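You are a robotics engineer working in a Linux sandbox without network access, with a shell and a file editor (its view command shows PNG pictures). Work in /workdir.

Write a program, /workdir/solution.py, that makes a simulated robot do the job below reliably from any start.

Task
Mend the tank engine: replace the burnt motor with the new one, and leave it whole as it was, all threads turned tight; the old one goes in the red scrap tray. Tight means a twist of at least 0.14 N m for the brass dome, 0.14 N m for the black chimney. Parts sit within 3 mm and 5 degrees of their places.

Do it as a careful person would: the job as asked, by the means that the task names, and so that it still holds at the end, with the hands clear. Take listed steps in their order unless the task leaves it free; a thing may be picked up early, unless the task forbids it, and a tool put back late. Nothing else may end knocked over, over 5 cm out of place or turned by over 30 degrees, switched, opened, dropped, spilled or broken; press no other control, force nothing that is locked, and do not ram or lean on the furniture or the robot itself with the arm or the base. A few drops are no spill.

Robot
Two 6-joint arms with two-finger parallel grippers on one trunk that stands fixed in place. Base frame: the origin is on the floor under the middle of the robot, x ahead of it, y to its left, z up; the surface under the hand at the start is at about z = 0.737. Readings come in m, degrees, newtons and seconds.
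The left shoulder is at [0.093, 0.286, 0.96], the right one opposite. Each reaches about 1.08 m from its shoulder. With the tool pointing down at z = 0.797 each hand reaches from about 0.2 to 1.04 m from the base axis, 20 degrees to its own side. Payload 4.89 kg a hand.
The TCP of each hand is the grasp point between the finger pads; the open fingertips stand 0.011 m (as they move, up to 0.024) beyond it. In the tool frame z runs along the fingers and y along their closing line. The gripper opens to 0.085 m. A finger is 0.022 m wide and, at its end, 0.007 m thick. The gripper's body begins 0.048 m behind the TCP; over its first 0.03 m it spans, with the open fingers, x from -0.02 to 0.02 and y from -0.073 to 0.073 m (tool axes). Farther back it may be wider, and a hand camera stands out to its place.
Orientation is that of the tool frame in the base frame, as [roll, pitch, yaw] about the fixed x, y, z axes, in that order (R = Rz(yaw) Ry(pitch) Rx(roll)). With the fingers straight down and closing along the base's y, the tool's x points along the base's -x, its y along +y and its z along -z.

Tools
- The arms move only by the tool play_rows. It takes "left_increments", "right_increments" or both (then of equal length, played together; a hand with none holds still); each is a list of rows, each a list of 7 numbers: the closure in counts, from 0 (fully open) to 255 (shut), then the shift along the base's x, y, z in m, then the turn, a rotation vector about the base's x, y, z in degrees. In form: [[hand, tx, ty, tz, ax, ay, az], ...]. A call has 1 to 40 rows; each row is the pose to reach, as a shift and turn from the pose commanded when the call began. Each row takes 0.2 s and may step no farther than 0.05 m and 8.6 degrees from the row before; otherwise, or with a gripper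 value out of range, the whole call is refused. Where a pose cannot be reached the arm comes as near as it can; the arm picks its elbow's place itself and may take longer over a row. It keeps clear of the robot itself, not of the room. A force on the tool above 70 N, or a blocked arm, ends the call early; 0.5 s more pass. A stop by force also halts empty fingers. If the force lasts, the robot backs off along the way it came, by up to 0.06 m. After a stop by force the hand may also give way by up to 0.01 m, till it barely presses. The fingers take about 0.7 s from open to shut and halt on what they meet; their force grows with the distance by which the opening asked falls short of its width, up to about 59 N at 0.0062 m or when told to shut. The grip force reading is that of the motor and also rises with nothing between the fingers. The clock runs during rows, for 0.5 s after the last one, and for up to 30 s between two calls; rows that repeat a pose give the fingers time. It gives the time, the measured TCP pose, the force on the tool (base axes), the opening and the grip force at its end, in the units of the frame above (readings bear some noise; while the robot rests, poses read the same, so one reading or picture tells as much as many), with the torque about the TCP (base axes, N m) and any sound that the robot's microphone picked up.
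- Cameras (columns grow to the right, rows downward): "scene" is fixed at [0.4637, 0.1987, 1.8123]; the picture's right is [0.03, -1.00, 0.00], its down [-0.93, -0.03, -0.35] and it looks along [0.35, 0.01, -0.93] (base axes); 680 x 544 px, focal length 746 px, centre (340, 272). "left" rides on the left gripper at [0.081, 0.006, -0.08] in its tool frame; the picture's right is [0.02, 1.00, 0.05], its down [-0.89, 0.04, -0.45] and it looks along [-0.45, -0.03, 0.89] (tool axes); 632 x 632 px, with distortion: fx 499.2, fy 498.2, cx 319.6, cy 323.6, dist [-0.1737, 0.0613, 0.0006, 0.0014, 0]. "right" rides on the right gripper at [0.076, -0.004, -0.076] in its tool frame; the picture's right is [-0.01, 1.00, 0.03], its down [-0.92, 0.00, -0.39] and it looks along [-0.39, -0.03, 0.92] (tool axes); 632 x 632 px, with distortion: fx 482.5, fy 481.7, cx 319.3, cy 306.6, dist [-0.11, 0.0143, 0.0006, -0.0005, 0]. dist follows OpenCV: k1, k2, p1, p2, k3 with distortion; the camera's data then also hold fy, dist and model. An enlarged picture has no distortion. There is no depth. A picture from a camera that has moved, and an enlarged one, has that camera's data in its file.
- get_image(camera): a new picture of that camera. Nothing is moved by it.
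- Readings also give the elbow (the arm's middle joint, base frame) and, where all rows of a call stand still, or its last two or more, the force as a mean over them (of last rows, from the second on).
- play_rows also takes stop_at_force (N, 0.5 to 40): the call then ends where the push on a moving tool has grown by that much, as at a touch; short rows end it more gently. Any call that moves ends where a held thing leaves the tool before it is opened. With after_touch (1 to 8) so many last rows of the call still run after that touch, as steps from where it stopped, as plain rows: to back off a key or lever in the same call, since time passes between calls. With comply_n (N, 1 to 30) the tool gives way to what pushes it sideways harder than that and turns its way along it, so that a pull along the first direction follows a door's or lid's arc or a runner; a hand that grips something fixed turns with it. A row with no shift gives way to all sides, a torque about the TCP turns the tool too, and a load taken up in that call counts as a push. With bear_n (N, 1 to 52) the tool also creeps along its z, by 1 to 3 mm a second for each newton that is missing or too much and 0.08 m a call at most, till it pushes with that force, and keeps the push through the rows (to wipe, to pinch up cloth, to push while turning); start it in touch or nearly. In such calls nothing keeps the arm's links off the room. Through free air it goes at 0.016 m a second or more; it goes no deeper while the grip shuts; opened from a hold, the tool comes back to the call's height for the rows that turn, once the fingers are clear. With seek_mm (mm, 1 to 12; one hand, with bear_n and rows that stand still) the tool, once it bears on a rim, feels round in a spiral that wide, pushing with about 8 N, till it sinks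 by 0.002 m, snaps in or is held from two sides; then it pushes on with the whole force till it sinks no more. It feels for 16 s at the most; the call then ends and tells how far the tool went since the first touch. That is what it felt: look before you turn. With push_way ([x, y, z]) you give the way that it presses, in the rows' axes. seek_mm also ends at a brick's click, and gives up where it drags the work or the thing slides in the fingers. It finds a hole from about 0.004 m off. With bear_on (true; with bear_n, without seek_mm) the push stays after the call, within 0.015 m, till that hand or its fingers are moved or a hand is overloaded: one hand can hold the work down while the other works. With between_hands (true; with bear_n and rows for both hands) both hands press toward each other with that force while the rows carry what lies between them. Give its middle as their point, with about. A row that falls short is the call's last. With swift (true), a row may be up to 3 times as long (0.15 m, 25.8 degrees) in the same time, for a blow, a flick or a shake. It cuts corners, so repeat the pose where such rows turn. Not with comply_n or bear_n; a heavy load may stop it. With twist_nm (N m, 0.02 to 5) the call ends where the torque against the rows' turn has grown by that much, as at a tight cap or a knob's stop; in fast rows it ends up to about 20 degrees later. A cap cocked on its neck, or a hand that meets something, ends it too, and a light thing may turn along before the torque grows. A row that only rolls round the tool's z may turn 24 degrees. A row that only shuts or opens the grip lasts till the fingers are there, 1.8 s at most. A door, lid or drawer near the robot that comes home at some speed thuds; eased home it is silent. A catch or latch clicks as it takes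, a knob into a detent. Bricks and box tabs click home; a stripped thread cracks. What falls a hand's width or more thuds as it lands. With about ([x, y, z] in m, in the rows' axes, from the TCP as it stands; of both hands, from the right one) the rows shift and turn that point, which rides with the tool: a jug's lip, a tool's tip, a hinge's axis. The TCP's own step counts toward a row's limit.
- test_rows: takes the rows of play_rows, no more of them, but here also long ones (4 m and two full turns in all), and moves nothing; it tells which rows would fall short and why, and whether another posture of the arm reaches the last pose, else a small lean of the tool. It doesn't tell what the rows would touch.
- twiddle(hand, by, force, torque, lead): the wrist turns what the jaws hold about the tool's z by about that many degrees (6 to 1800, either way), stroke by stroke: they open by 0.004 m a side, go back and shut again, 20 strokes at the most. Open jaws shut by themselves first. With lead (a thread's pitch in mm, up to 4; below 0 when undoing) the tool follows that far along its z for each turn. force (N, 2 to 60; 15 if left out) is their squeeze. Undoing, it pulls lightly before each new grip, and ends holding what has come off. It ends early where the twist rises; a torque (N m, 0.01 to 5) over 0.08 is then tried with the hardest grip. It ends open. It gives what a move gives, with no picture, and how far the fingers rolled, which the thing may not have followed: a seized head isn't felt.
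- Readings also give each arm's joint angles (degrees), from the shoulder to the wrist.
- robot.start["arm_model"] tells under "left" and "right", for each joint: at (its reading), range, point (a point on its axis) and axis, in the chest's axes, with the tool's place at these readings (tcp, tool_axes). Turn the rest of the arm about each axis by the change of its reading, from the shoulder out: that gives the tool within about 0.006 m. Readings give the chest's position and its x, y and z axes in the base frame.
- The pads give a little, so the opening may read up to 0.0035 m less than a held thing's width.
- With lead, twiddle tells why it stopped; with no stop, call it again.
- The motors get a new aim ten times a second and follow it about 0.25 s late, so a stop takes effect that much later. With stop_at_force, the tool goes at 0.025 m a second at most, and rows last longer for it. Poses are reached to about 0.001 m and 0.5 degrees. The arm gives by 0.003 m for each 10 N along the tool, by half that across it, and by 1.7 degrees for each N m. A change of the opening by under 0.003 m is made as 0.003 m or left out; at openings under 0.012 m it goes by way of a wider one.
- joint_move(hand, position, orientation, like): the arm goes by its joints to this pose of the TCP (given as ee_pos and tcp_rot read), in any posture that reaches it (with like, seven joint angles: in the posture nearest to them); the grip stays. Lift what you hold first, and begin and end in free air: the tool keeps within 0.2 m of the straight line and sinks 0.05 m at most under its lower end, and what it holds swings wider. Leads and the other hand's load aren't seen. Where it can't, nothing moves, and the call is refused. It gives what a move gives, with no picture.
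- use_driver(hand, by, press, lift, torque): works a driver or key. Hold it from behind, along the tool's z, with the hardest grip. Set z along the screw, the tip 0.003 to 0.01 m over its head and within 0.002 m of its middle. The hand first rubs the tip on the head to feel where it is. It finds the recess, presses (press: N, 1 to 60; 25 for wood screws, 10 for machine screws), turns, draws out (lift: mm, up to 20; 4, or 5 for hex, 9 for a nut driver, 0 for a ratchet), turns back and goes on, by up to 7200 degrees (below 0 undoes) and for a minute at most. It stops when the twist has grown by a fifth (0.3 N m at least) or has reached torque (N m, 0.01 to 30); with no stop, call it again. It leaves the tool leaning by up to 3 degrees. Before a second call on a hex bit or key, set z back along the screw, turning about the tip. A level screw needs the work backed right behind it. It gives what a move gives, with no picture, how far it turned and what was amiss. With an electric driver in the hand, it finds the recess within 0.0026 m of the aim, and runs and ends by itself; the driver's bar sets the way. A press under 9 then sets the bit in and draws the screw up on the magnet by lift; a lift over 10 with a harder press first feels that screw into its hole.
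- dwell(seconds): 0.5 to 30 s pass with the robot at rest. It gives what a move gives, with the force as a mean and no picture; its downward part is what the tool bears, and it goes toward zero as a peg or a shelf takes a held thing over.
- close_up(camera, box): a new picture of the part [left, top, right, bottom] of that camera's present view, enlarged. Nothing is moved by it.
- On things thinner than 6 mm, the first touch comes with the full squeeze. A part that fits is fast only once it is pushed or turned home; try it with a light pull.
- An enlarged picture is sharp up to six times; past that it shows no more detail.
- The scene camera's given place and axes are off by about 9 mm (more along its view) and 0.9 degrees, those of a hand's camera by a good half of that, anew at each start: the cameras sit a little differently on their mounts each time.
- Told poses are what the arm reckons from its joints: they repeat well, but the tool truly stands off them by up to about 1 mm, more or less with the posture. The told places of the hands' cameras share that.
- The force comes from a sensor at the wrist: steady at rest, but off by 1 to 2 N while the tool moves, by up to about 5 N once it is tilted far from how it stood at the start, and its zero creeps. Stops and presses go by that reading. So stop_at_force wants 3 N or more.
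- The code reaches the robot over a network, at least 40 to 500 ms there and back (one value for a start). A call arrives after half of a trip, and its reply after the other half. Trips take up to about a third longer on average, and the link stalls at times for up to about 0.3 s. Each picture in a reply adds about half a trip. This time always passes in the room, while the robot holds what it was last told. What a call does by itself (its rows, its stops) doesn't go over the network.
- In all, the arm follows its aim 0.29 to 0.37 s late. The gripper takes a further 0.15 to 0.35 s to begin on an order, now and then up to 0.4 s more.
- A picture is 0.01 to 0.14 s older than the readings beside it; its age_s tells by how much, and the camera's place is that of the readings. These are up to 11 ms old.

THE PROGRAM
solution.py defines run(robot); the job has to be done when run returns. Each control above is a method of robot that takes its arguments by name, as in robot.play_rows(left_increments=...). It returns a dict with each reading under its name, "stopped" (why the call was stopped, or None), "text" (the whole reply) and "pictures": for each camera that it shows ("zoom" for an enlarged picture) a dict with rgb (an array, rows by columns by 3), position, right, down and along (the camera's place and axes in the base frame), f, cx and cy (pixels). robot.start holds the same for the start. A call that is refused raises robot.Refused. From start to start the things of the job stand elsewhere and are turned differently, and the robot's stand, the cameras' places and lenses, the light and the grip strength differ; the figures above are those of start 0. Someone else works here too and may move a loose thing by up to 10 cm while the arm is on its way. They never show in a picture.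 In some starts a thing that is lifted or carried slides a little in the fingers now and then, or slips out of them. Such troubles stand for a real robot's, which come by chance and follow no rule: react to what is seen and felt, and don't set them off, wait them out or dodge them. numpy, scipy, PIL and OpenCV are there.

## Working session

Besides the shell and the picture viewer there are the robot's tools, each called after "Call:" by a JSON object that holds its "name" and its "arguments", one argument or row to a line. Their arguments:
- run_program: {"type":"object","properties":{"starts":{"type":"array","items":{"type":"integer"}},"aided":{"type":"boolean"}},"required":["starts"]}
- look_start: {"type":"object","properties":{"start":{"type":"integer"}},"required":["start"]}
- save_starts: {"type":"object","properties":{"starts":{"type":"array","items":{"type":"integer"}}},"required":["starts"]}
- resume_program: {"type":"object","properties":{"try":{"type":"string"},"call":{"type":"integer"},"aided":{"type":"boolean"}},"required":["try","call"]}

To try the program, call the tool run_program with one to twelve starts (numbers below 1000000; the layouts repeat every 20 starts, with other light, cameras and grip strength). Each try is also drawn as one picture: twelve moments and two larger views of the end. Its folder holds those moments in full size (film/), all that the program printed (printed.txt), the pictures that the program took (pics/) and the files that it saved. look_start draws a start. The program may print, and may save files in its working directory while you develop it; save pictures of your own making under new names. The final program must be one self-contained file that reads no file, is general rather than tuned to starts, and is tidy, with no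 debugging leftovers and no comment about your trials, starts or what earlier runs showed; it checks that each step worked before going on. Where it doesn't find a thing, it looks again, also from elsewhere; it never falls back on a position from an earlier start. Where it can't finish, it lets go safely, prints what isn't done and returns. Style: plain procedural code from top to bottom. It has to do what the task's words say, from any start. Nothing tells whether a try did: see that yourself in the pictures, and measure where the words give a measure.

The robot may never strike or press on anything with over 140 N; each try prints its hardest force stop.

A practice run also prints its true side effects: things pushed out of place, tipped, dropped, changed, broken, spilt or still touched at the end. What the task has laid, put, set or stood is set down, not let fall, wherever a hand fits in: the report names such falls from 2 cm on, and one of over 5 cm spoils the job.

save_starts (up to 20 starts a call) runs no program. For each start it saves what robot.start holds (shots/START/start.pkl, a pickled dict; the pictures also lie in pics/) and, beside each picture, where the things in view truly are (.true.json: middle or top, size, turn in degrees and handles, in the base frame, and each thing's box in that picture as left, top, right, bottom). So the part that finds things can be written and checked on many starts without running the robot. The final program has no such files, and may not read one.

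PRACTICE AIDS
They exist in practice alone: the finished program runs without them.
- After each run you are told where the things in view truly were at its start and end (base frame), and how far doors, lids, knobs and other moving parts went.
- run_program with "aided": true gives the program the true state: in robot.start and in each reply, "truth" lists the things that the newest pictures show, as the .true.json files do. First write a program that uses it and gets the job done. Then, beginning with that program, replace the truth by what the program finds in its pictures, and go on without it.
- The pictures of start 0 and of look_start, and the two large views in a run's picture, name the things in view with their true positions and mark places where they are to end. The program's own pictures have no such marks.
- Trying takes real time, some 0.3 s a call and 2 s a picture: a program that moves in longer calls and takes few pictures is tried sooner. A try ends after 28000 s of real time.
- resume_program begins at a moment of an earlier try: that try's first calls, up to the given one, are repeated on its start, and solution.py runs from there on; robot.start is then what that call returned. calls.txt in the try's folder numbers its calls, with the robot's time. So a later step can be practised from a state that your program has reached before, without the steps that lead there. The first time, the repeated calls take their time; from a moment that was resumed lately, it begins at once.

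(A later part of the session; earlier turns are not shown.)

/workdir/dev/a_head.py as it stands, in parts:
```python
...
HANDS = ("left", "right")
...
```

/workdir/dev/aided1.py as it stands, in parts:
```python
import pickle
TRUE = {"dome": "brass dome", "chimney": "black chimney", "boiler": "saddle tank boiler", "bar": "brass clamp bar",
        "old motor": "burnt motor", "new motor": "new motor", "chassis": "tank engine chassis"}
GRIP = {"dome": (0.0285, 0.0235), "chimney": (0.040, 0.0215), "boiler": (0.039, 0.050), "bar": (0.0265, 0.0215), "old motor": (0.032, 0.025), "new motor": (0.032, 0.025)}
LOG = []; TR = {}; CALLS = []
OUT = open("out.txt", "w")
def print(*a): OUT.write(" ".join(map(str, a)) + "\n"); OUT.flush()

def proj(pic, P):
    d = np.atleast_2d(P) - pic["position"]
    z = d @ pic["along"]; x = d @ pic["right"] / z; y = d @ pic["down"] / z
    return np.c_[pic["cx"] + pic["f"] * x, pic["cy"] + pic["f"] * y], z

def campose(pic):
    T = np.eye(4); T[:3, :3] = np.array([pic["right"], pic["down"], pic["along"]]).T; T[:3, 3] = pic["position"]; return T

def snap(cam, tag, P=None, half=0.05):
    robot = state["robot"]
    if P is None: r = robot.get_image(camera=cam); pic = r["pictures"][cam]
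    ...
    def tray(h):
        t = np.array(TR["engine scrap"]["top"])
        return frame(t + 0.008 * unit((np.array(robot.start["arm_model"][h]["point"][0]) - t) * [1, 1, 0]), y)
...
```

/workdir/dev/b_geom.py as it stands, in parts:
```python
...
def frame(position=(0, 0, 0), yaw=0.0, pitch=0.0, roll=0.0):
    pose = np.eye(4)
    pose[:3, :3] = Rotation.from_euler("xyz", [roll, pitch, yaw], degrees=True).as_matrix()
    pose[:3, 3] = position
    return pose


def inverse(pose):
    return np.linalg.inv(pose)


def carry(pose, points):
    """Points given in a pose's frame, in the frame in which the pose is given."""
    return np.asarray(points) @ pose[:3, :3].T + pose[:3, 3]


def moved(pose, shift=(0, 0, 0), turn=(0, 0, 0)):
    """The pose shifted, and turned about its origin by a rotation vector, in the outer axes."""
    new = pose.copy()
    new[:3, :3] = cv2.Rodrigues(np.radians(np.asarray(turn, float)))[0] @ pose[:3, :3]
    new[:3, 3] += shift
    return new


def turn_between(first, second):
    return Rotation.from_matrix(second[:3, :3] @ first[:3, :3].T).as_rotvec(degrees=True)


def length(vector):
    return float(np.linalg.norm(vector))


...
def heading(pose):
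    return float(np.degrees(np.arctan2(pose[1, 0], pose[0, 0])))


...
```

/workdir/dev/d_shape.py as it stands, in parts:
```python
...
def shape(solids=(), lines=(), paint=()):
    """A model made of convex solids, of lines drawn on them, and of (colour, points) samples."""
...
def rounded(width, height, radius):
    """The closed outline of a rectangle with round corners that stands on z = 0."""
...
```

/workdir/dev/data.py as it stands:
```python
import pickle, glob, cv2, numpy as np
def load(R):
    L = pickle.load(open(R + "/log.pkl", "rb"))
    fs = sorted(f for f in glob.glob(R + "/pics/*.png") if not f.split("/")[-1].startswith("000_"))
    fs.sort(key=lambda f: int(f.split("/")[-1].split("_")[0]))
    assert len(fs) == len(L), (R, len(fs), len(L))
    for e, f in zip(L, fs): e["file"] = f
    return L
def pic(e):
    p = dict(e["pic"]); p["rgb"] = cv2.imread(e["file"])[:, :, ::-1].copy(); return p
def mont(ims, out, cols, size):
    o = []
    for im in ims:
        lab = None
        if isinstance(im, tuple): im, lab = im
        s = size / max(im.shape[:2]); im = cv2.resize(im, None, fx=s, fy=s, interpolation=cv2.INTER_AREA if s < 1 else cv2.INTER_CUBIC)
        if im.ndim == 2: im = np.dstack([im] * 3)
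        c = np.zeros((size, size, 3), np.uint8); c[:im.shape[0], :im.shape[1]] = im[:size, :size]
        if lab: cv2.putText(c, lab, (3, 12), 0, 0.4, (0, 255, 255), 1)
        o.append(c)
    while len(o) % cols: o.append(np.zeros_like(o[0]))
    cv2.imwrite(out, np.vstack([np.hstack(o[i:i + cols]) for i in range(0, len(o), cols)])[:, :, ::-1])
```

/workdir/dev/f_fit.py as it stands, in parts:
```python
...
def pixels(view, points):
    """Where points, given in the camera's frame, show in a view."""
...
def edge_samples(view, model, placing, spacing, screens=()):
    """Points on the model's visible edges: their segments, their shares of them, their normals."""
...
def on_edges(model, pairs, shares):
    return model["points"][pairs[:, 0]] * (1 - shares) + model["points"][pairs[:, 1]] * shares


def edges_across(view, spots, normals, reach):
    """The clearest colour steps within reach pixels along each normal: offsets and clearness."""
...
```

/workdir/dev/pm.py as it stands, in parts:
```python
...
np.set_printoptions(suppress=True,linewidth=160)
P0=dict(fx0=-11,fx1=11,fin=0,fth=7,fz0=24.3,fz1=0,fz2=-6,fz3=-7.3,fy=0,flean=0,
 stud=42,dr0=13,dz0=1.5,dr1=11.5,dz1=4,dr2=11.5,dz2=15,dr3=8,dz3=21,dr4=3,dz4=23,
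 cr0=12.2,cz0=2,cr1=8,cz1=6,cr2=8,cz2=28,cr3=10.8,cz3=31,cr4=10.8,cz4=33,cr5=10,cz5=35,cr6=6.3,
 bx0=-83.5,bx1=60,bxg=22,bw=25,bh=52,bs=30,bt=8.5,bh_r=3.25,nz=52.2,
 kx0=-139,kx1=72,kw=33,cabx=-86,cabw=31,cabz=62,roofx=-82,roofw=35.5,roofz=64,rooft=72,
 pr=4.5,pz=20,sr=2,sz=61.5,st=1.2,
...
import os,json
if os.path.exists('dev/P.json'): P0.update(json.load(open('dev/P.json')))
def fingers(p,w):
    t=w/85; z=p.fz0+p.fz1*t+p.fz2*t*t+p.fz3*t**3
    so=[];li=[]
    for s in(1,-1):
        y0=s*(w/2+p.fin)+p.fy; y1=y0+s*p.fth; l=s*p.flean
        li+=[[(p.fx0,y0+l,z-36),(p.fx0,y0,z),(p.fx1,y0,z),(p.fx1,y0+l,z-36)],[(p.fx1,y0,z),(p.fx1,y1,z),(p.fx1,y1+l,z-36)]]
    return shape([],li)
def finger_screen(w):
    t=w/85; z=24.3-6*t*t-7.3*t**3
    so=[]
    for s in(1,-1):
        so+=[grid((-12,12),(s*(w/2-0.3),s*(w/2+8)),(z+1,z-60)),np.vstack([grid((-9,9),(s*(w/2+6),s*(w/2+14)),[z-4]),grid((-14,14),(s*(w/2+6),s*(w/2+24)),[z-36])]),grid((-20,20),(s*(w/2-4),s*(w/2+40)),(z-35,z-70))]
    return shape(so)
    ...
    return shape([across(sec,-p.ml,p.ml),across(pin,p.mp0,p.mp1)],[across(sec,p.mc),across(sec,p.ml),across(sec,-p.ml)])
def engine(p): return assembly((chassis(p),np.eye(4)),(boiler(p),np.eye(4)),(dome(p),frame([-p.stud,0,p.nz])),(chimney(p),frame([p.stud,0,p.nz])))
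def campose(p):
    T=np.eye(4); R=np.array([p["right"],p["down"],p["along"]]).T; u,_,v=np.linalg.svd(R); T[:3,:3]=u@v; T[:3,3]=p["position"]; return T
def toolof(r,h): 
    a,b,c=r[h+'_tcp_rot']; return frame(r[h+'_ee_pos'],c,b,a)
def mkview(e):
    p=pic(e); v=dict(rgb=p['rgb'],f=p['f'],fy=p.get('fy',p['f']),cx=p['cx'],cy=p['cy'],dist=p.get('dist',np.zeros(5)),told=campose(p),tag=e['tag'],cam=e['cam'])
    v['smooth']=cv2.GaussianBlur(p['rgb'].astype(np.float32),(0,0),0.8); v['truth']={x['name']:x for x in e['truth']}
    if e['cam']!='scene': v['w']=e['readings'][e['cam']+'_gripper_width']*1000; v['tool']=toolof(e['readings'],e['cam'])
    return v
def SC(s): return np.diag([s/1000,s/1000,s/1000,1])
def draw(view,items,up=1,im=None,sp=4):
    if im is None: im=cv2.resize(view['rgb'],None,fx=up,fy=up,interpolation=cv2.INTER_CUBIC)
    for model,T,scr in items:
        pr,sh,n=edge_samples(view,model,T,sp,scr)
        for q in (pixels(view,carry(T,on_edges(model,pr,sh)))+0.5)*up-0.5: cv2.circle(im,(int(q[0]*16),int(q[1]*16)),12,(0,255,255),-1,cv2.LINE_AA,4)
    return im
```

View /workdir/tmp/m.png

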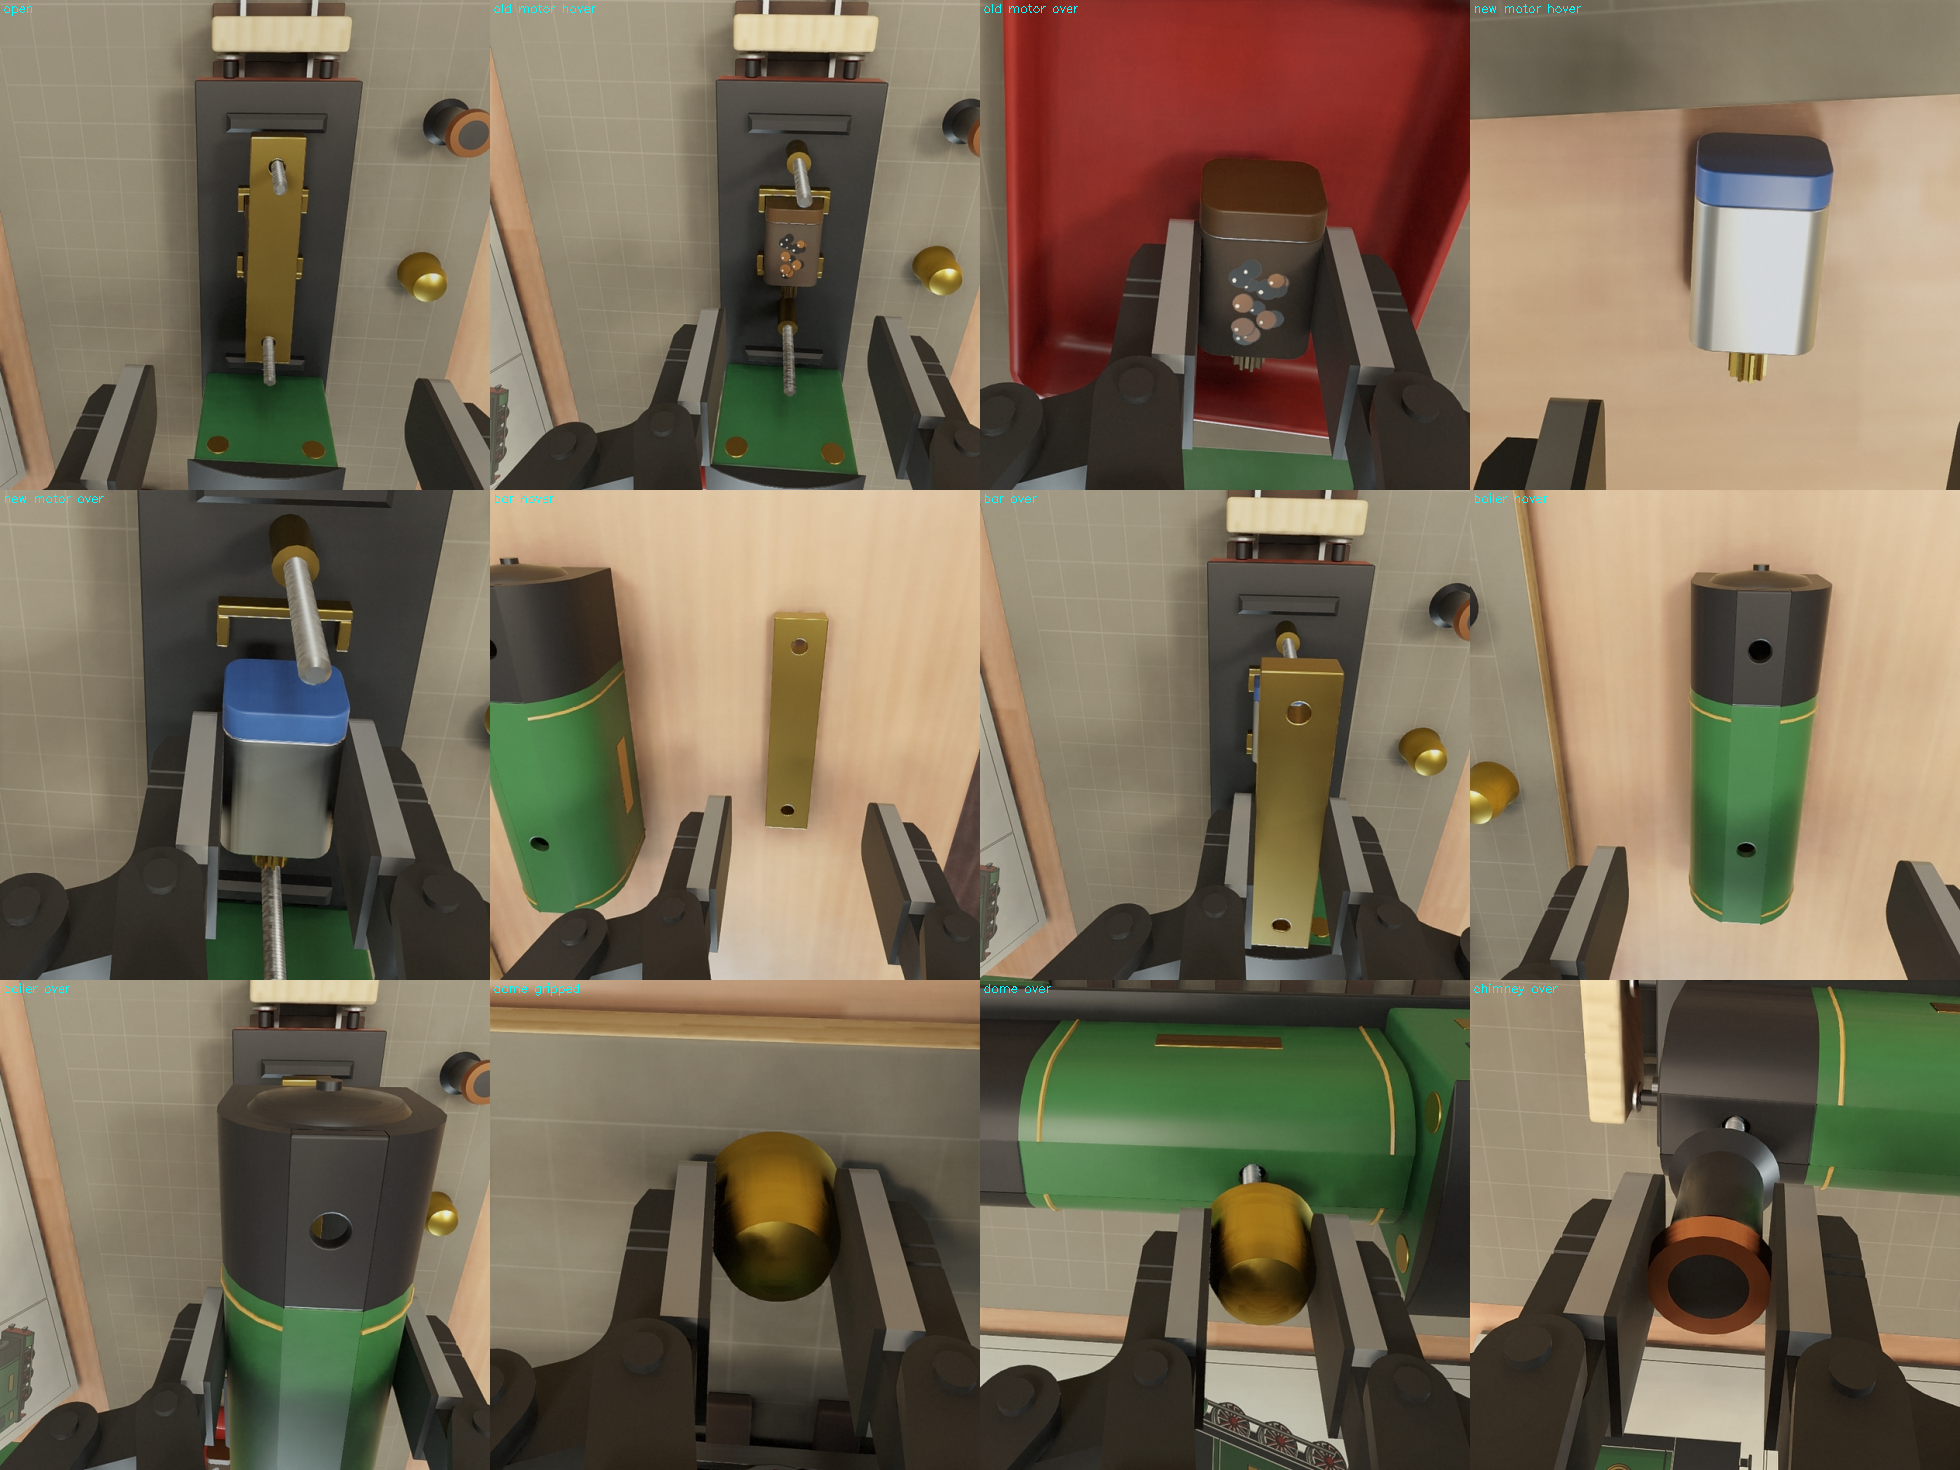

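```bash
cd /workdir && python - <<'E'
s=open('dev/pm.py').read()
s=s.replace("P0=dict(fx0=-11,fx1=11,fin=0,fth=7,fz0=24.3,fz1=0,fz2=-6,fz3=-7.3,fy=0,flean=0,",
"P0=dict(fx0=-11,fx1=11,fin=0,fth=7.5,fsil=1.4,fz0=24.3,fy0=5.4,fL=57.15,flen=37.5,frad=4.5,fy=0,flean=0,\n oxb=8.5,oxk=34.2,ozk=-14.9,oxm=5.5,rx0=-79,rx1=55,rw=21,rt=3.5,\n tl=60,tw=47,th=23,tr=6,tt=2,tbl=55,tbw=42,tf=3,")
a=s.index("def fingers(p,w):"); b=s.index("def finger_screen")
s=s[:a]+'''def tipz(p,w): return p.fz0-p.fL+np.sqrt(p.fL**2-(w/2-p.fy0)**2)
def fingers(p,w):
    z=tipz(p,w); r=p.frad; an=np.radians(np.linspace(0,90,5))
    o=[(p.fx1,z-p.flen)]+[(p.fx1-r+r*np.cos(a),z-r+r*np.sin(a)) for a in an]+[(p.fx0+r-r*np.sin(a),z-r+r*np.cos(a)) for a in an]+[(p.fx0,z-p.flen)]
    so=[];li=[]
    for s in(1,-1):
        at=lambda d:[(x,p.fy+s*(w/2+p.fin+d+p.flean*(z-h)/37.5),h) for x,h in o]
        so+=[at(0)+at(p.fth)]; li+=[at(p.fsil)[:3],[at(0)[0],at(p.fth)[0]]]
    return shape(so,li)
'''+s[b:]
s=s.replace("def engine(p)",'''def tray(p):
    def loop(l,w,r,z): return [(x,y-w,z) for x,y in rounded(2*l,2*w,r)]
    return shape([loop(p.tl,p.tw,p.tr,p.th)+loop(p.tbl,p.tbw,p.tr,0)],[loop(p.tl-p.tt,p.tw-p.tt,p.tr-1,p.th)])
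def engine(p)''')
s+='''
TRUE = {"dome": "brass dome", "chimney": "black chimney", "boiler": "saddle tank boiler", "bar": "brass clamp bar",
        "old motor": "burnt motor", "new motor": "new motor", "chassis": "tank engine chassis","tray":"red scrap tray"}
def true_pose(TR,n,s,p=None):
    p=p or NS(**P0); x=TR[TRUE["boiler" if n=="engine" else n]]
    T=frame([*x["centre"][:2],(x["foot_top_z"][0]+x["centre"][2]-x["size"][2]/2)/2],x["yaw"])
    if "motor" in n: T=T@frame([p.oxm*s/1000,0,0])
    if n in("boiler","engine"): T=T@frame([p.oxb*s/1000,0,0])
    if n=="chassis": T=frame(x["centre"],x["yaw"])@frame([p.oxk*s/1000,0,p.ozk*s/1000])
    return T
def nudge(x): return moved(np.eye(4),x[:3],x[3:6])
def mounts(R):
    import json
    n=int(R.split('start')[-1]); st=pickle.load(open('shots/%d/start.pkl'%n,'rb'))
    return {h:inverse(toolof(st,h))@campose(st['pictures'][h]) for h in HANDS}
RUNS=sorted(glob.glob('runs/009_*')+glob.glob('runs/010_*'))
'''
open('dev/pm.py','w').write(s)
E
cat > tmp/v2.py <<'E'
import sys,time; sys.path.insert(0,'dev')
from pm import *
p=NS(**P0); EN=engine(p); res={}
for R in RUNS:
    L=load(R); V=[mkview(e) for e in L[:6]]; h=V[0]['cam']; M=mounts(R)[h]
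    s=V[0]['truth']['saddle tank boiler']['size'][0]/.150; E=true_pose(V[0]['truth'],'engine',s)
    t=time.time()
    fi=[(v,fingers(p,v['w']),lambda x:inverse(M@nudge(x))@SC(1),[]) for v in V]
    x,sh=fit(fi,[.005]*3+[.6]*3,0.012); M0=M; M=M@nudge(x); xf=x
    ei=[(v,EN,(lambda x,v=v:inverse(v['told']@inverse(M0)@M@nudge(x))@E@nudge(x[6:12])@SC(s+x[12])),[(finger_screen(v['w']),inverse(M)@SC(1))]) for v in V]
    x,sh2=fit(ei,[.003]*3+[.6]*3+[.003]*3+[.3,.3,1,.01],0.005)
    D=inverse(M0)@M@nudge(x); res[R]=(D,E@nudge(x[6:12]),s+x[12])
    print(R[5:],h[0],'fing',(xf[:3]*1000).round(1),xf[3:].round(2),'%.2f'%np.mean(sh),'| eng d',(M[:3,:3]@x[:3]*1000).round(1),x[3:6].round(2),(x[6:9]*1000).round(1),x[9:12].round(2),round(x[12],4),'%.2f'%np.mean(sh2),'%.1fs'%(time.time()-t))
pickle.dump(res,open('tmp/he.pkl','wb'))
E
python tmp/v2.py
```

```text
009_start1 r fing [ 4.8 -0.9  5.7] [ 0.04  0.01 -0.31] 0.71 | eng d [ 2.5  2.5 -0. ] [-0.85 -0.83 -0.65] [ 0.5 -1.   1.1] [-0.75 -0.38  0.07] -0.0032 0.48 0.4s
009_start13 r fing [-2.4  5.  -5.1] [-0.48 -0.19  0.23] 0.65 | eng d [ 2.5 -1.   0.7] [-0.77  0.31 -0.47] [-0.1 -0.2 -0.7] [ 0.16 -0.02  0.04] 0.0004 0.52 0.4s
009_start7 l fing [-2.9  4.1 -5.1] [-0.41 -0.12 -0.31] 0.66 | eng d [ 0.7 -4.1  0.4] [-0.16  1.22 -0.09] [-0.9 -1.3  0.5] [-0.9   0.36 -0.01] 0.001 0.51 0.4s
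009_start8 l fing [-2.7  1.7 -2.6] [-0.18  0.2   0.03] 0.65 | eng d [ 2.1 -0.7  1.6] [-0.89  0.13 -0.39] [ 0.4  0.5 -0.3] [ 0.29 -0.11 -0.  ] 0.001 0.52 0.4s
010_start10 l fing [  0.6   3.6 -23. ] [0.03 0.34 0.06] 0.68 | eng d [ 1.8 -0.3  1.2] [-0.51 -0.   -0.53] [ 0.1  0.3 -0.6] [ 0.27 -0.17  0.11] -0.0004 0.53 0.4s
010_start11 r fing [-4.5 -1.3 -5. ] [ 0.84 -0.31  0.27] 0.63 | eng d [ 1.9 -2.1  1.1] [-0.84  0.68 -0.  ] [ 0.3 -0.6  0.7] [-0.34  0.15  0.53] 0.0017 0.49 0.4s
010_start15 l fing [-5.3 -2.4 -0.5] [-0.05 -0.05  0.34] 0.64 | eng d [ 2.9 -0.2  0.6] [-1.19  0.04 -0.35] [-0.6 -0.2  1.4] [-0.36  0.39  0.17] -0.0021 0.52 0.4s
010_start16 l fing [-2.   0.4  5. ] [-0.07 -0.06  0.55] 0.67 | eng d [ 2.  -0.3  1.2] [-0.84  0.08 -0.23] [0.2 0.5 0.6] [ 0.19 -0.16  0.26] 0.0015 0.56 0.4s
010_start17 r fing [ 2.6  0.9 -3.3] [-0.18 -0.09  0.17] 0.65 | eng d [1.8 0.2 1.2] [-0.57  0.13 -0.13] [-0.2  0.5 -0.5] [ 0.21 -0.13  0.07] -0.0001 0.54 0.4s
010_start19 l fing [-6.7 -1.   2.2] [ 0.25 -0.44  0.3 ] 0.68 | eng d [ 2.6 -0.6  1.6] [-0.88  0.16  0.47] [-0.1 -0.4 -1.4] [ 0.04 -0.08 -0.03] -0.0001 0.50 0.4s
010_start2 r fing [-1.6  4.7  3.6] [-0.25 -0.11  0.44] 0.64 | eng d [ 1.9 -0.1  1.2] [-0.68  0.08 -0.39] [-0.2  0.5 -0.9] [ 0.27 -0.13  0.39] 0.002 0.53 0.4s
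010_start3 r fing [3.9 6.2 4.5] [-0.22  0.17 -0.49] 0.68 | eng d [3.1 0.  0.9] [-0.75  0.07 -0.47] [-0.1 -0.6 -0.6] [ 0.23 -0.13  0.2 ] 0.0002 0.54 0.4s
010_start4 r fing [ 4.   5.3 -5.7] [-0.18  0.11 -0.46] 0.65 | eng d [ 2.  -0.6  0.2] [-0.58  0.11 -0.09] [ 0.9  0.  -0.3] [ 0.24 -0.15  0.39] -0.0003 0.55 0.4s
010_start5 r fing [-2.3  3.3  8.6] [ 0.28  0.38 -0.28] 0.70 | eng d [2.  0.1 0.7] [-0.56 -0.09  0.43] [ 1.3  0.  -0.9] [ 0.18 -0.09 -0.35] 0.0013 0.48 0.4s
010_start6 l fing [0.5 3.4 9.9] [ 0.36 -0.44 -0.27] 0.73 | eng d [ 0.8 -1.2  0. ] [-0.42  0.39 -0.27] [ 0.  -0.9 -0. ] [-0.22  0.    0.14] 0.0003 0.47 0.4s
010_start9 l fing [2.3 1.4 2.5] [ 0.18 -0.46 -0.27] 0.70 | eng d [ 2.8 -0.8  0.8] [-0.93  0.14 -0.14] [ 0.5 -0.1 -0.6] [ 0.25 -0.16  0.16] 0.0009 0.52 0.4s
```

```bash
cd /workdir && cat > dev/cal.py <<'E'
import sys,time,json; sys.path.insert(0,'dev')
from pm import *
from functools import lru_cache
FIX={'stud','fx1','fL'}
names=[k for k in P0 if k not in FIX]; NP=len(names)
prior=np.array([1.0]*NP); Pinit=dict(P0)
FN={'dome':dome,'chimney':chimney,'boiler':boiler,'bar':bar,'old motor':motor,'new motor':motor,'chassis':chassis,'engine':engine,'tray':tray}
def withjac(fn,P):
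    m=fn(NS(**P)); J={}
    class Rec:
        def __getattr__(s,k): used.add(k); return P[k]
    used=set(); fn(Rec())
    for k in used-FIX: J[names.index(k)]=(fn(NS(**{**P,k:P[k]+0.01}))['points']-m['points'])/0.01
    return m,J
he=pickle.load(open('tmp/he.pkl','rb'))
if os.path.exists('tmp/cal.pkl') and 'new' not in sys.argv: S=pickle.load(open('tmp/cal.pkl','rb'))
else:
  S={}
  for R in RUNS:
    L=load(R); h=L[0]['cam']; D,E,s=he[R]; views=[]
    for i,e in enumerate(L):
        if e['cam']!=h: continue
        TR={x['name']:x for x in e['truth']}; t=e['tag']; n=' '.join(t.split()[:-1]); objs=[]
        if t=='engine': views.append(dict(i=i,objs=[dict(n='engine',shared=True,T=np.eye(4),x=np.zeros(6),sl=[.00015]*3+[.03]*3)])); continue
        if R.endswith('start8') : continue
        def near(a): return TRUE[a] in TR and TRUE['chassis'] in TR and length((true_pose(TR,a,s)-true_pose(TR,'chassis',s))[:2,3])<0.055
        want=['bar'] if t=='open' else [n]
        if near(want[0]): 
            want+=['chassis']
            if n in('dome','chimney'): want+=['boiler']
        if t in('old motor over','old motor placed'): want+=['tray']
        for a in want:
            if TRUE.get(a) in TR and TR[TRUE[a]]['tilt']<=1 and TR[TRUE[a]]['centre'][2]>0.6:
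                held=a==n and t.split()[-1] in('lifted','over','gripped')
                objs.append(dict(n=a,shared=False,T=true_pose(TR,a,s),x=np.zeros(6),sl=[.0006]*3+([.6]*3 if held else [.15,.15,.35])))
        scr=[(a,true_pose(TR,a,s)) for a in('dome','chimney','boiler','bar','old motor','new motor','chassis') if a not in want and TRUE[a] in TR]
        views.append(dict(i=i,objs=objs,scr=scr))
    S[R]=dict(h=h,D=D,E=E,s=s,s0=L[0]['truth'] and {x['name']:x for x in L[0]['truth']}['saddle tank boiler']['size'][0]/.15,views=views,Ex=np.zeros(6))
P=dict(P0)
LL={R:load(R) for R in RUNS}; MM={R:mounts(R) for R in RUNS}
for width in map(float,[a for a in sys.argv[1:] if a!='new']):
    t0=time.time(); MJ={n:withjac(f,P) for n,f in FN.items()}; FJ=lru_cache(None)(lambda w:withjac(lambda p:fingers(p,w),P))
    Hg=np.diag(1/prior**2)*0.3; gg=-0.3*np.array([P[k]-Pinit[k] for k in names])/prior**2*0; back={}; stat={}
    for R in RUNS:
        r=S[R]; M=MM[R][r['h']]@r['D']; nob=sum(len(v['objs']) for v in r['views']); N=NP+13+6*nob
        H=np.zeros((N,N)); g=np.zeros(N); o=NP+13; sc=np.r_[np.ones(NP),[.001]*3,[1]*3,.01,[.001]*3,[1]*3]
        H[NP:o,NP:o]+=np.diag([.01]*3+[.1]*3+[1/.2**2]+[.01]*3+[1/.1**2]*2+[.1]); g[NP+6]-=(r['s']-r['s0'])/.01/.2**2
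        g[NP+10:NP+12]-=(r['E'][:3,:3].T@turn_between(frame(yaw=heading(r['E'])),r['E']))[:2]/.1**2
        def add(v,m,J,place,idx,scr,name):
            T=place(np.zeros(len(idx))); pr,al,n=edge_samples(v,m,T,6,scr)
            if len(pr)<10: return
            pts=on_edges(m,pr,al); c=carry(T,pts); sp=pixels(v,c); px=np.median(c[:,2])/v['f']; wide=max(3,int(np.ceil(width/1000/px)))
            f,cl=edges_across(v,sp,n,wide); bl=max(wide/3,.8); w=cl**2*np.exp(-(f/bl)**2/2); w/=(w.sum(1,keepdims=True)+.15)
            W=w.sum(1); res=(w*f).sum(1)/(W+1e-9); st=stat.setdefault(name,np.zeros(3)); st+=[len(W),W.sum(),(W*(res*px*1000)**2).sum()]
            A=[((pixels(v,carry(T,pts+.01*on_edges({'points':j},pr,al)))-sp)*n).sum(1)/.01 for j in J.values()]
            A+=[((pixels(v,carry(place(d),pts))-sp)*n).sum(1)/.01 for d in np.eye(len(idx))*.01]
            A=np.array(A).T; ii=np.r_[list(J),idx].astype(int); W=W/10
            H[np.ix_(ii,ii)]+=A.T@(A*W[:,None]); g[ii]+=A.T@(W*res)
        for vw in r['views']:
            v=mkview(LL[R][vw['i']]); C=v['told']@r['D']; fs=(finger_screen(v['w']),inverse(M)@SC(1))
            placed=[(MJ[ob['n']][0],inverse(C)@(r['E'] if ob['shared'] else ob['T'])@nudge(ob['x']*ob['sl'])@SC(r['s'])) for ob in vw['objs']]
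            others=[(MJ[a][0],inverse(C)@T@SC(r['s'])) for a,T in vw.get('scr',[])]
            if v['tag'].split()[-1] not in('gripped','lifted','over'):
                add(v,*FJ(round(v['w'],1)),lambda x:inverse(M@nudge(x*sc[NP:NP+6]))@SC(1),np.arange(NP,NP+6),[],'fingers')
            for k,ob in enumerate(vw['objs']):
                def place(x):
                    y=x[:13]*sc[NP:]
                    return inverse(C@nudge(y))@(r['E']@nudge(y[7:]) if ob['shared'] else ob['T'])@nudge((ob['x']+x[13:])*ob['sl'])@SC(r['s']+y[6])
                add(v,*MJ[ob['n']],place,np.r_[NP:NP+13,o:o+6],[fs]+placed[:k]+placed[k+1:]+others,ob['n'])
                H[o:o+6,o:o+6]+=np.eye(6); g[o:o+6]-=ob['x']; o+=6
        K=np.linalg.solve(H[NP:,NP:],np.c_[H[NP:,:NP],g[NP:]]); back[R]=K
        Hg+=H[:NP,:NP]-H[:NP,NP:]@K[:,:-1]; gg+=g[:NP]-H[:NP,NP:]@K[:,-1]
    d=np.linalg.solve(Hg,gg)*1.3
    for k,x in zip(names,d): P[k]=round(P[k]+x,3)
    for R in RUNS:
        r=S[R]; x=(back[R][:,-1]*1.3-back[R][:,:-1]@d); y=x[:13]*sc[NP:]; r['D']=r['D']@nudge(y); r['s']+=y[6]; r['E']=r['E']@nudge(y[7:]); o=13
        for vw in r['views']:
            for ob in vw['objs']: ob['x']=ob['x']+x[o:o+6]; o+=6
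    print(width,'%.0fs'%(time.time()-t0),'max d %.2f %s'%(abs(d).max(),names[abs(d).argmax()]),{k:(round(v[1]/v[0],2),round((v[2]/v[1])**.5,2)) for k,v in stat.items()},flush=True)
json.dump(P,open('dev/P.json','w')); pickle.dump(S,open('tmp/cal.pkl','wb'))
sd=np.sqrt(np.diag(np.linalg.inv(Hg)))
print(' '.join('%s=%.2f%s'%(k,P[k],'?' if s>.15 else '') for k,s in zip(names,sd)))
for n in FN:
    X=np.array([ob['x']*ob['sl'] for r in S.values() for v in r['views'] for ob in v['objs'] if ob['n']==n])*[1000,1000,1000,1,1,1]
    print(n,len(X),X.mean(0).round(2),X.std(0).round(2))
print([round(r['s']-r['s0'],4) for r in S.values()])
E
OMP_NUM_THREADS=1 timeout 570 python dev/cal.py new 2.5 2.5 2 1.5 2>&1 | sed 's/np.float64//g'
```

```text
2.5 22s max d 2.88 bs {'fingers': ((0.7), (0.55)), 'engine': ((0.62), (0.62)), 'dome': ((0.74), (0.53)), 'chassis': ((0.5), (0.91)), 'boiler': ((0.71), (0.63)), 'chimney': ((0.75), (0.52)), 'bar': ((0.78), (0.5)), 'old motor': ((0.71), (0.6)), 'new motor': ((0.77), (0.53)), 'tray': ((0.6), (0.71))}
2.5 21s max d 2.72 bt {'fingers': ((0.76), (0.26)), 'engine': ((0.7), (0.47)), 'dome': ((0.79), (0.21)), 'chassis': ((0.74), (0.61)), 'boiler': ((0.78), (0.34)), 'chimney': ((0.79), (0.23)), 'bar': ((0.82), (0.22)), 'old motor': ((0.77), (0.23)), 'new motor': ((0.81), (0.21)), 'tray': ((0.75), (0.51))}
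2.0 20s max d 1.29 cz4 {'fingers': ((0.76), (0.17)), 'engine': ((0.71), (0.31)), 'dome': ((0.79), (0.13)), 'chassis': ((0.77), (0.32)), 'boiler': ((0.78), (0.24)), 'chimney': ((0.79), (0.14)), 'bar': ((0.81), (0.17)), 'old motor': ((0.76), (0.18)), 'new motor': ((0.8), (0.16)), 'tray': ((0.77), (0.28))}
1.5 20s max d 0.95 dz1 {'fingers': ((0.75), (0.12)), 'engine': ((0.68), (0.26)), 'dome': ((0.78), (0.11)), 'chassis': ((0.77), (0.24)), 'boiler': ((0.77), (0.19)), 'chimney': ((0.77), (0.21)), 'bar': ((0.81), (0.14)), 'old motor': ((0.75), (0.16)), 'new motor': ((0.79), (0.13)), 'tray': ((0.75), (0.23))}
fx0=-10.96 fin=0.07 fth=6.63 fsil=1.58 fz0=24.56 fy0=5.65 flen=37.54 frad=4.97 fy=-0.03 flean=-0.04 oxb=8.50? oxk=34.20? ozk=-14.90? oxm=5.50? rx0=-79.00? rx1=55.00? rw=21.00? rt=3.50? tl=59.95 tw=46.70 th=24.95? tr=7.06? tt=0.14 tbl=57.12? tbw=40.91? tf=3.00? dr0=13.09 dz0=0.11? dr1=12.18 dz1=4.45? dr2=11.66 dz2=15.12 dr3=9.33 dz3=21.00 dr4=3.00? dz4=23.00? cr0=12.12 cz0=0.48 cr1=8.60 cz1=5.29? cr2=9.12 cz2=29.83? cr3=11.19 cz3=30.72 cr4=10.43 cz4=35.36 cr5=10.47? cz5=35.48? cr6=6.77? bx0=-83.90 bx1=61.34 bxg=22.45 bw=25.24 bh=52.45 bs=28.25 bt=4.69 bh_r=3.99 nz=52.68 kx0=-136.10 kx1=70.86 kw=35.79 cabx=-86.87 cabw=32.73 cabz=62.00? roofx=-83.45 roofw=35.77 roofz=64.55 rooft=72.64? pr=4.76 pz=21.07 sr=2.34 sz=61.29 st=1.21? ux0=-18.49 ux1=21.98 uw=13.58 ut=2.58 uz=5.51? ul=8.38 al=53.34 aw=10.64 ah=12.00 ar=3.23 ml=19.28 mw=25.29 mh=20.64 mr=4.94 mc=12.64 mp0=-23.06? mp1=-31.31 mpr=3.35
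dome 140 [ 0.05 -0.12  0.02 -0.   -0.    0.  ] [0.33 0.35 0.19 0.05 0.05 0.01]
chimney 128 [ 0.02  0.01 -0.02 -0.05  0.01 -0.  ] [0.37 0.32 0.27 0.21 0.2  0.02]
boiler 261 [-0.24 -0.03  0.08  0.01 -0.03 -0.01] [0.56 0.38 0.43 0.09 0.35 0.23]
bar 174 [ 0.1   0.01 -0.12  0.   -0.1   0.  ] [0.31 0.43 0.28 0.06 0.17 0.19]
old motor 78 [ 0.33 -0.04  0.07 -0.    0.04 -0.01] [0.59 0.35 0.41 0.12 0.25 0.18]
new motor 77 [-0.04 -0.04 -0.19  0.01 -0.08 -0.03] [0.42 0.36 0.32 0.08 0.13 0.19]
chassis 342 [-0.08  0.07  0.05 -0.   -0.01 -0.  ] [0.49 0.45 0.53 0.11 0.06 0.29]
engine 96 [-0. -0. -0. -0. -0. -0.] [0.07 0.11 0.05 0.   0.   0.  ]
tray 30 [-0.06 -0.21 -0.01  0.05 -0.04 -0.04] [0.55 0.47 0.83 0.12 0.26 0.22]
[(-0.0066), (-0.0055), (-0.0064), (-0.0014), (-0.0056), (-0.0002), (-0.0066), (-0.0018), (-0.0056), (-0.0052), (-0.0043), (-0.0077), (-0.0066), (-0.006), (-0.0074), (-0.0077)]
```

```bash
cd /workdir && OMP_NUM_THREADS=1 timeout 570 python dev/cal.py 1.2 1 1 2>&1 | sed 's/np.float64//g' | tail -12 | head -2; cat > dev/show.py <<'E'
import sys; sys.path.insert(0,'dev')
from pm import *
FN={'dome':dome,'chimney':chimney,'boiler':boiler,'bar':bar,'old motor':motor,'new motor':motor,'chassis':chassis,'engine':engine,'tray':tray}
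S=pickle.load(open('tmp/cal.pkl','rb')); p=NS(**P0); ims=[]
for a in sys.argv[3:]:
    R,tag,*k=a.split(':'); R=[x for x in RUNS if x.endswith('start'+R)][0]; r=S[R]; L=load(R); M=mounts(R)[r['h']]@r['D']
    vw=[v for v in r['views'] if L[v['i']]['tag']==tag.replace('_',' ')][int(k[0]) if k else 0]
    v=mkview(L[vw['i']]); C=v['told']@r['D']; fs=(finger_screen(v['w']),inverse(M)@SC(1)); v['rgb']=(255*(v['rgb']/255.)**0.7).astype(np.uint8)
    pl=[(FN[ob['n']](p),inverse(C)@(r['E'] if ob['shared'] else ob['T'])@nudge(ob['x']*ob['sl'])@SC(r['s'])) for ob in vw['objs']]
    ims.append(draw(v,[(m,T,[fs]+pl[:k]+pl[k+1:]) for k,(m,T) in enumerate(pl)]+[(fingers(p,v['w']),inverse(M)@SC(1),[])],1,sp=6))
mont(ims,'tmp/m.png',int(sys.argv[1]),int(sys.argv[2]))
E
python dev/show.py 3 640 19:engine:2 19:new_motor_over 3:old_motor_placed 19:dome_over:1 3:chimney_over:1 3:new_motor_placed
```

```text
1.0 16s max d 0.96 dz1 {'fingers': ((0.74), (0.09)), 'engine': ((0.67), (0.22)), 'dome': ((0.77), (0.1)), 'chassis': ((0.77), (0.14)), 'boiler': ((0.74), (0.16)), 'chimney': ((0.78), (0.08)), 'bar': ((0.79), (0.13)), 'old motor': ((0.73), (0.12)), 'new motor': ((0.78), (0.11)), 'tray': ((0.77), (0.12))}
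fx0=-10.91 fin=0.07 fth=6.64 fsil=1.58 fz0=24.52 fy0=5.65 flen=37.52 frad=4.86 fy=-0.04 flean=-0.02 oxb=8.50? oxk=34.20? ozk=-14.90? oxm=5.50? rx0=-79.00? rx1=55.00? rw=21.00? rt=3.50? tl=60.23 tw=46.55 th=24.96? tr=8.31? tt=0.01 tbl=57.25? tbw=40.98? tf=3.00? dr0=13.12 dz0=0.15? dr1=12.49 dz1=1.60? dr2=11.62 dz2=15.31 dr3=9.30 dz3=21.00 dr4=3.00? dz4=23.00? cr0=12.14 cz0=0.26 cr1=8.70 cz1=5.75? cr2=8.78 cz2=29.84? cr3=11.31 cz3=31.02 cr4=10.43? cz4=35.36? cr5=10.43 cz5=35.42 cr6=6.76 bx0=-83.86 bx1=61.36 bxg=22.47 bw=25.27 bh=52.50 bs=28.18 bt=4.78 bh_r=4.04 nz=52.82 kx0=-135.80 kx1=70.79 kw=35.84 cabx=-86.59 cabw=32.66 cabz=61.98? roofx=-83.93 roofw=35.69 roofz=64.95 rooft=72.92? pr=4.80 pz=21.12 sr=2.44 sz=61.27 st=1.23? ux0=-18.38 ux1=22.20 uw=13.55 ut=2.63 uz=5.71? ul=8.48 al=53.38 aw=10.64 ah=11.88 ar=3.24 ml=19.30 mw=25.30 mh=20.56 mr=4.95 mc=12.65 mp0=-22.93? mp1=-30.94 mpr=3.71
```

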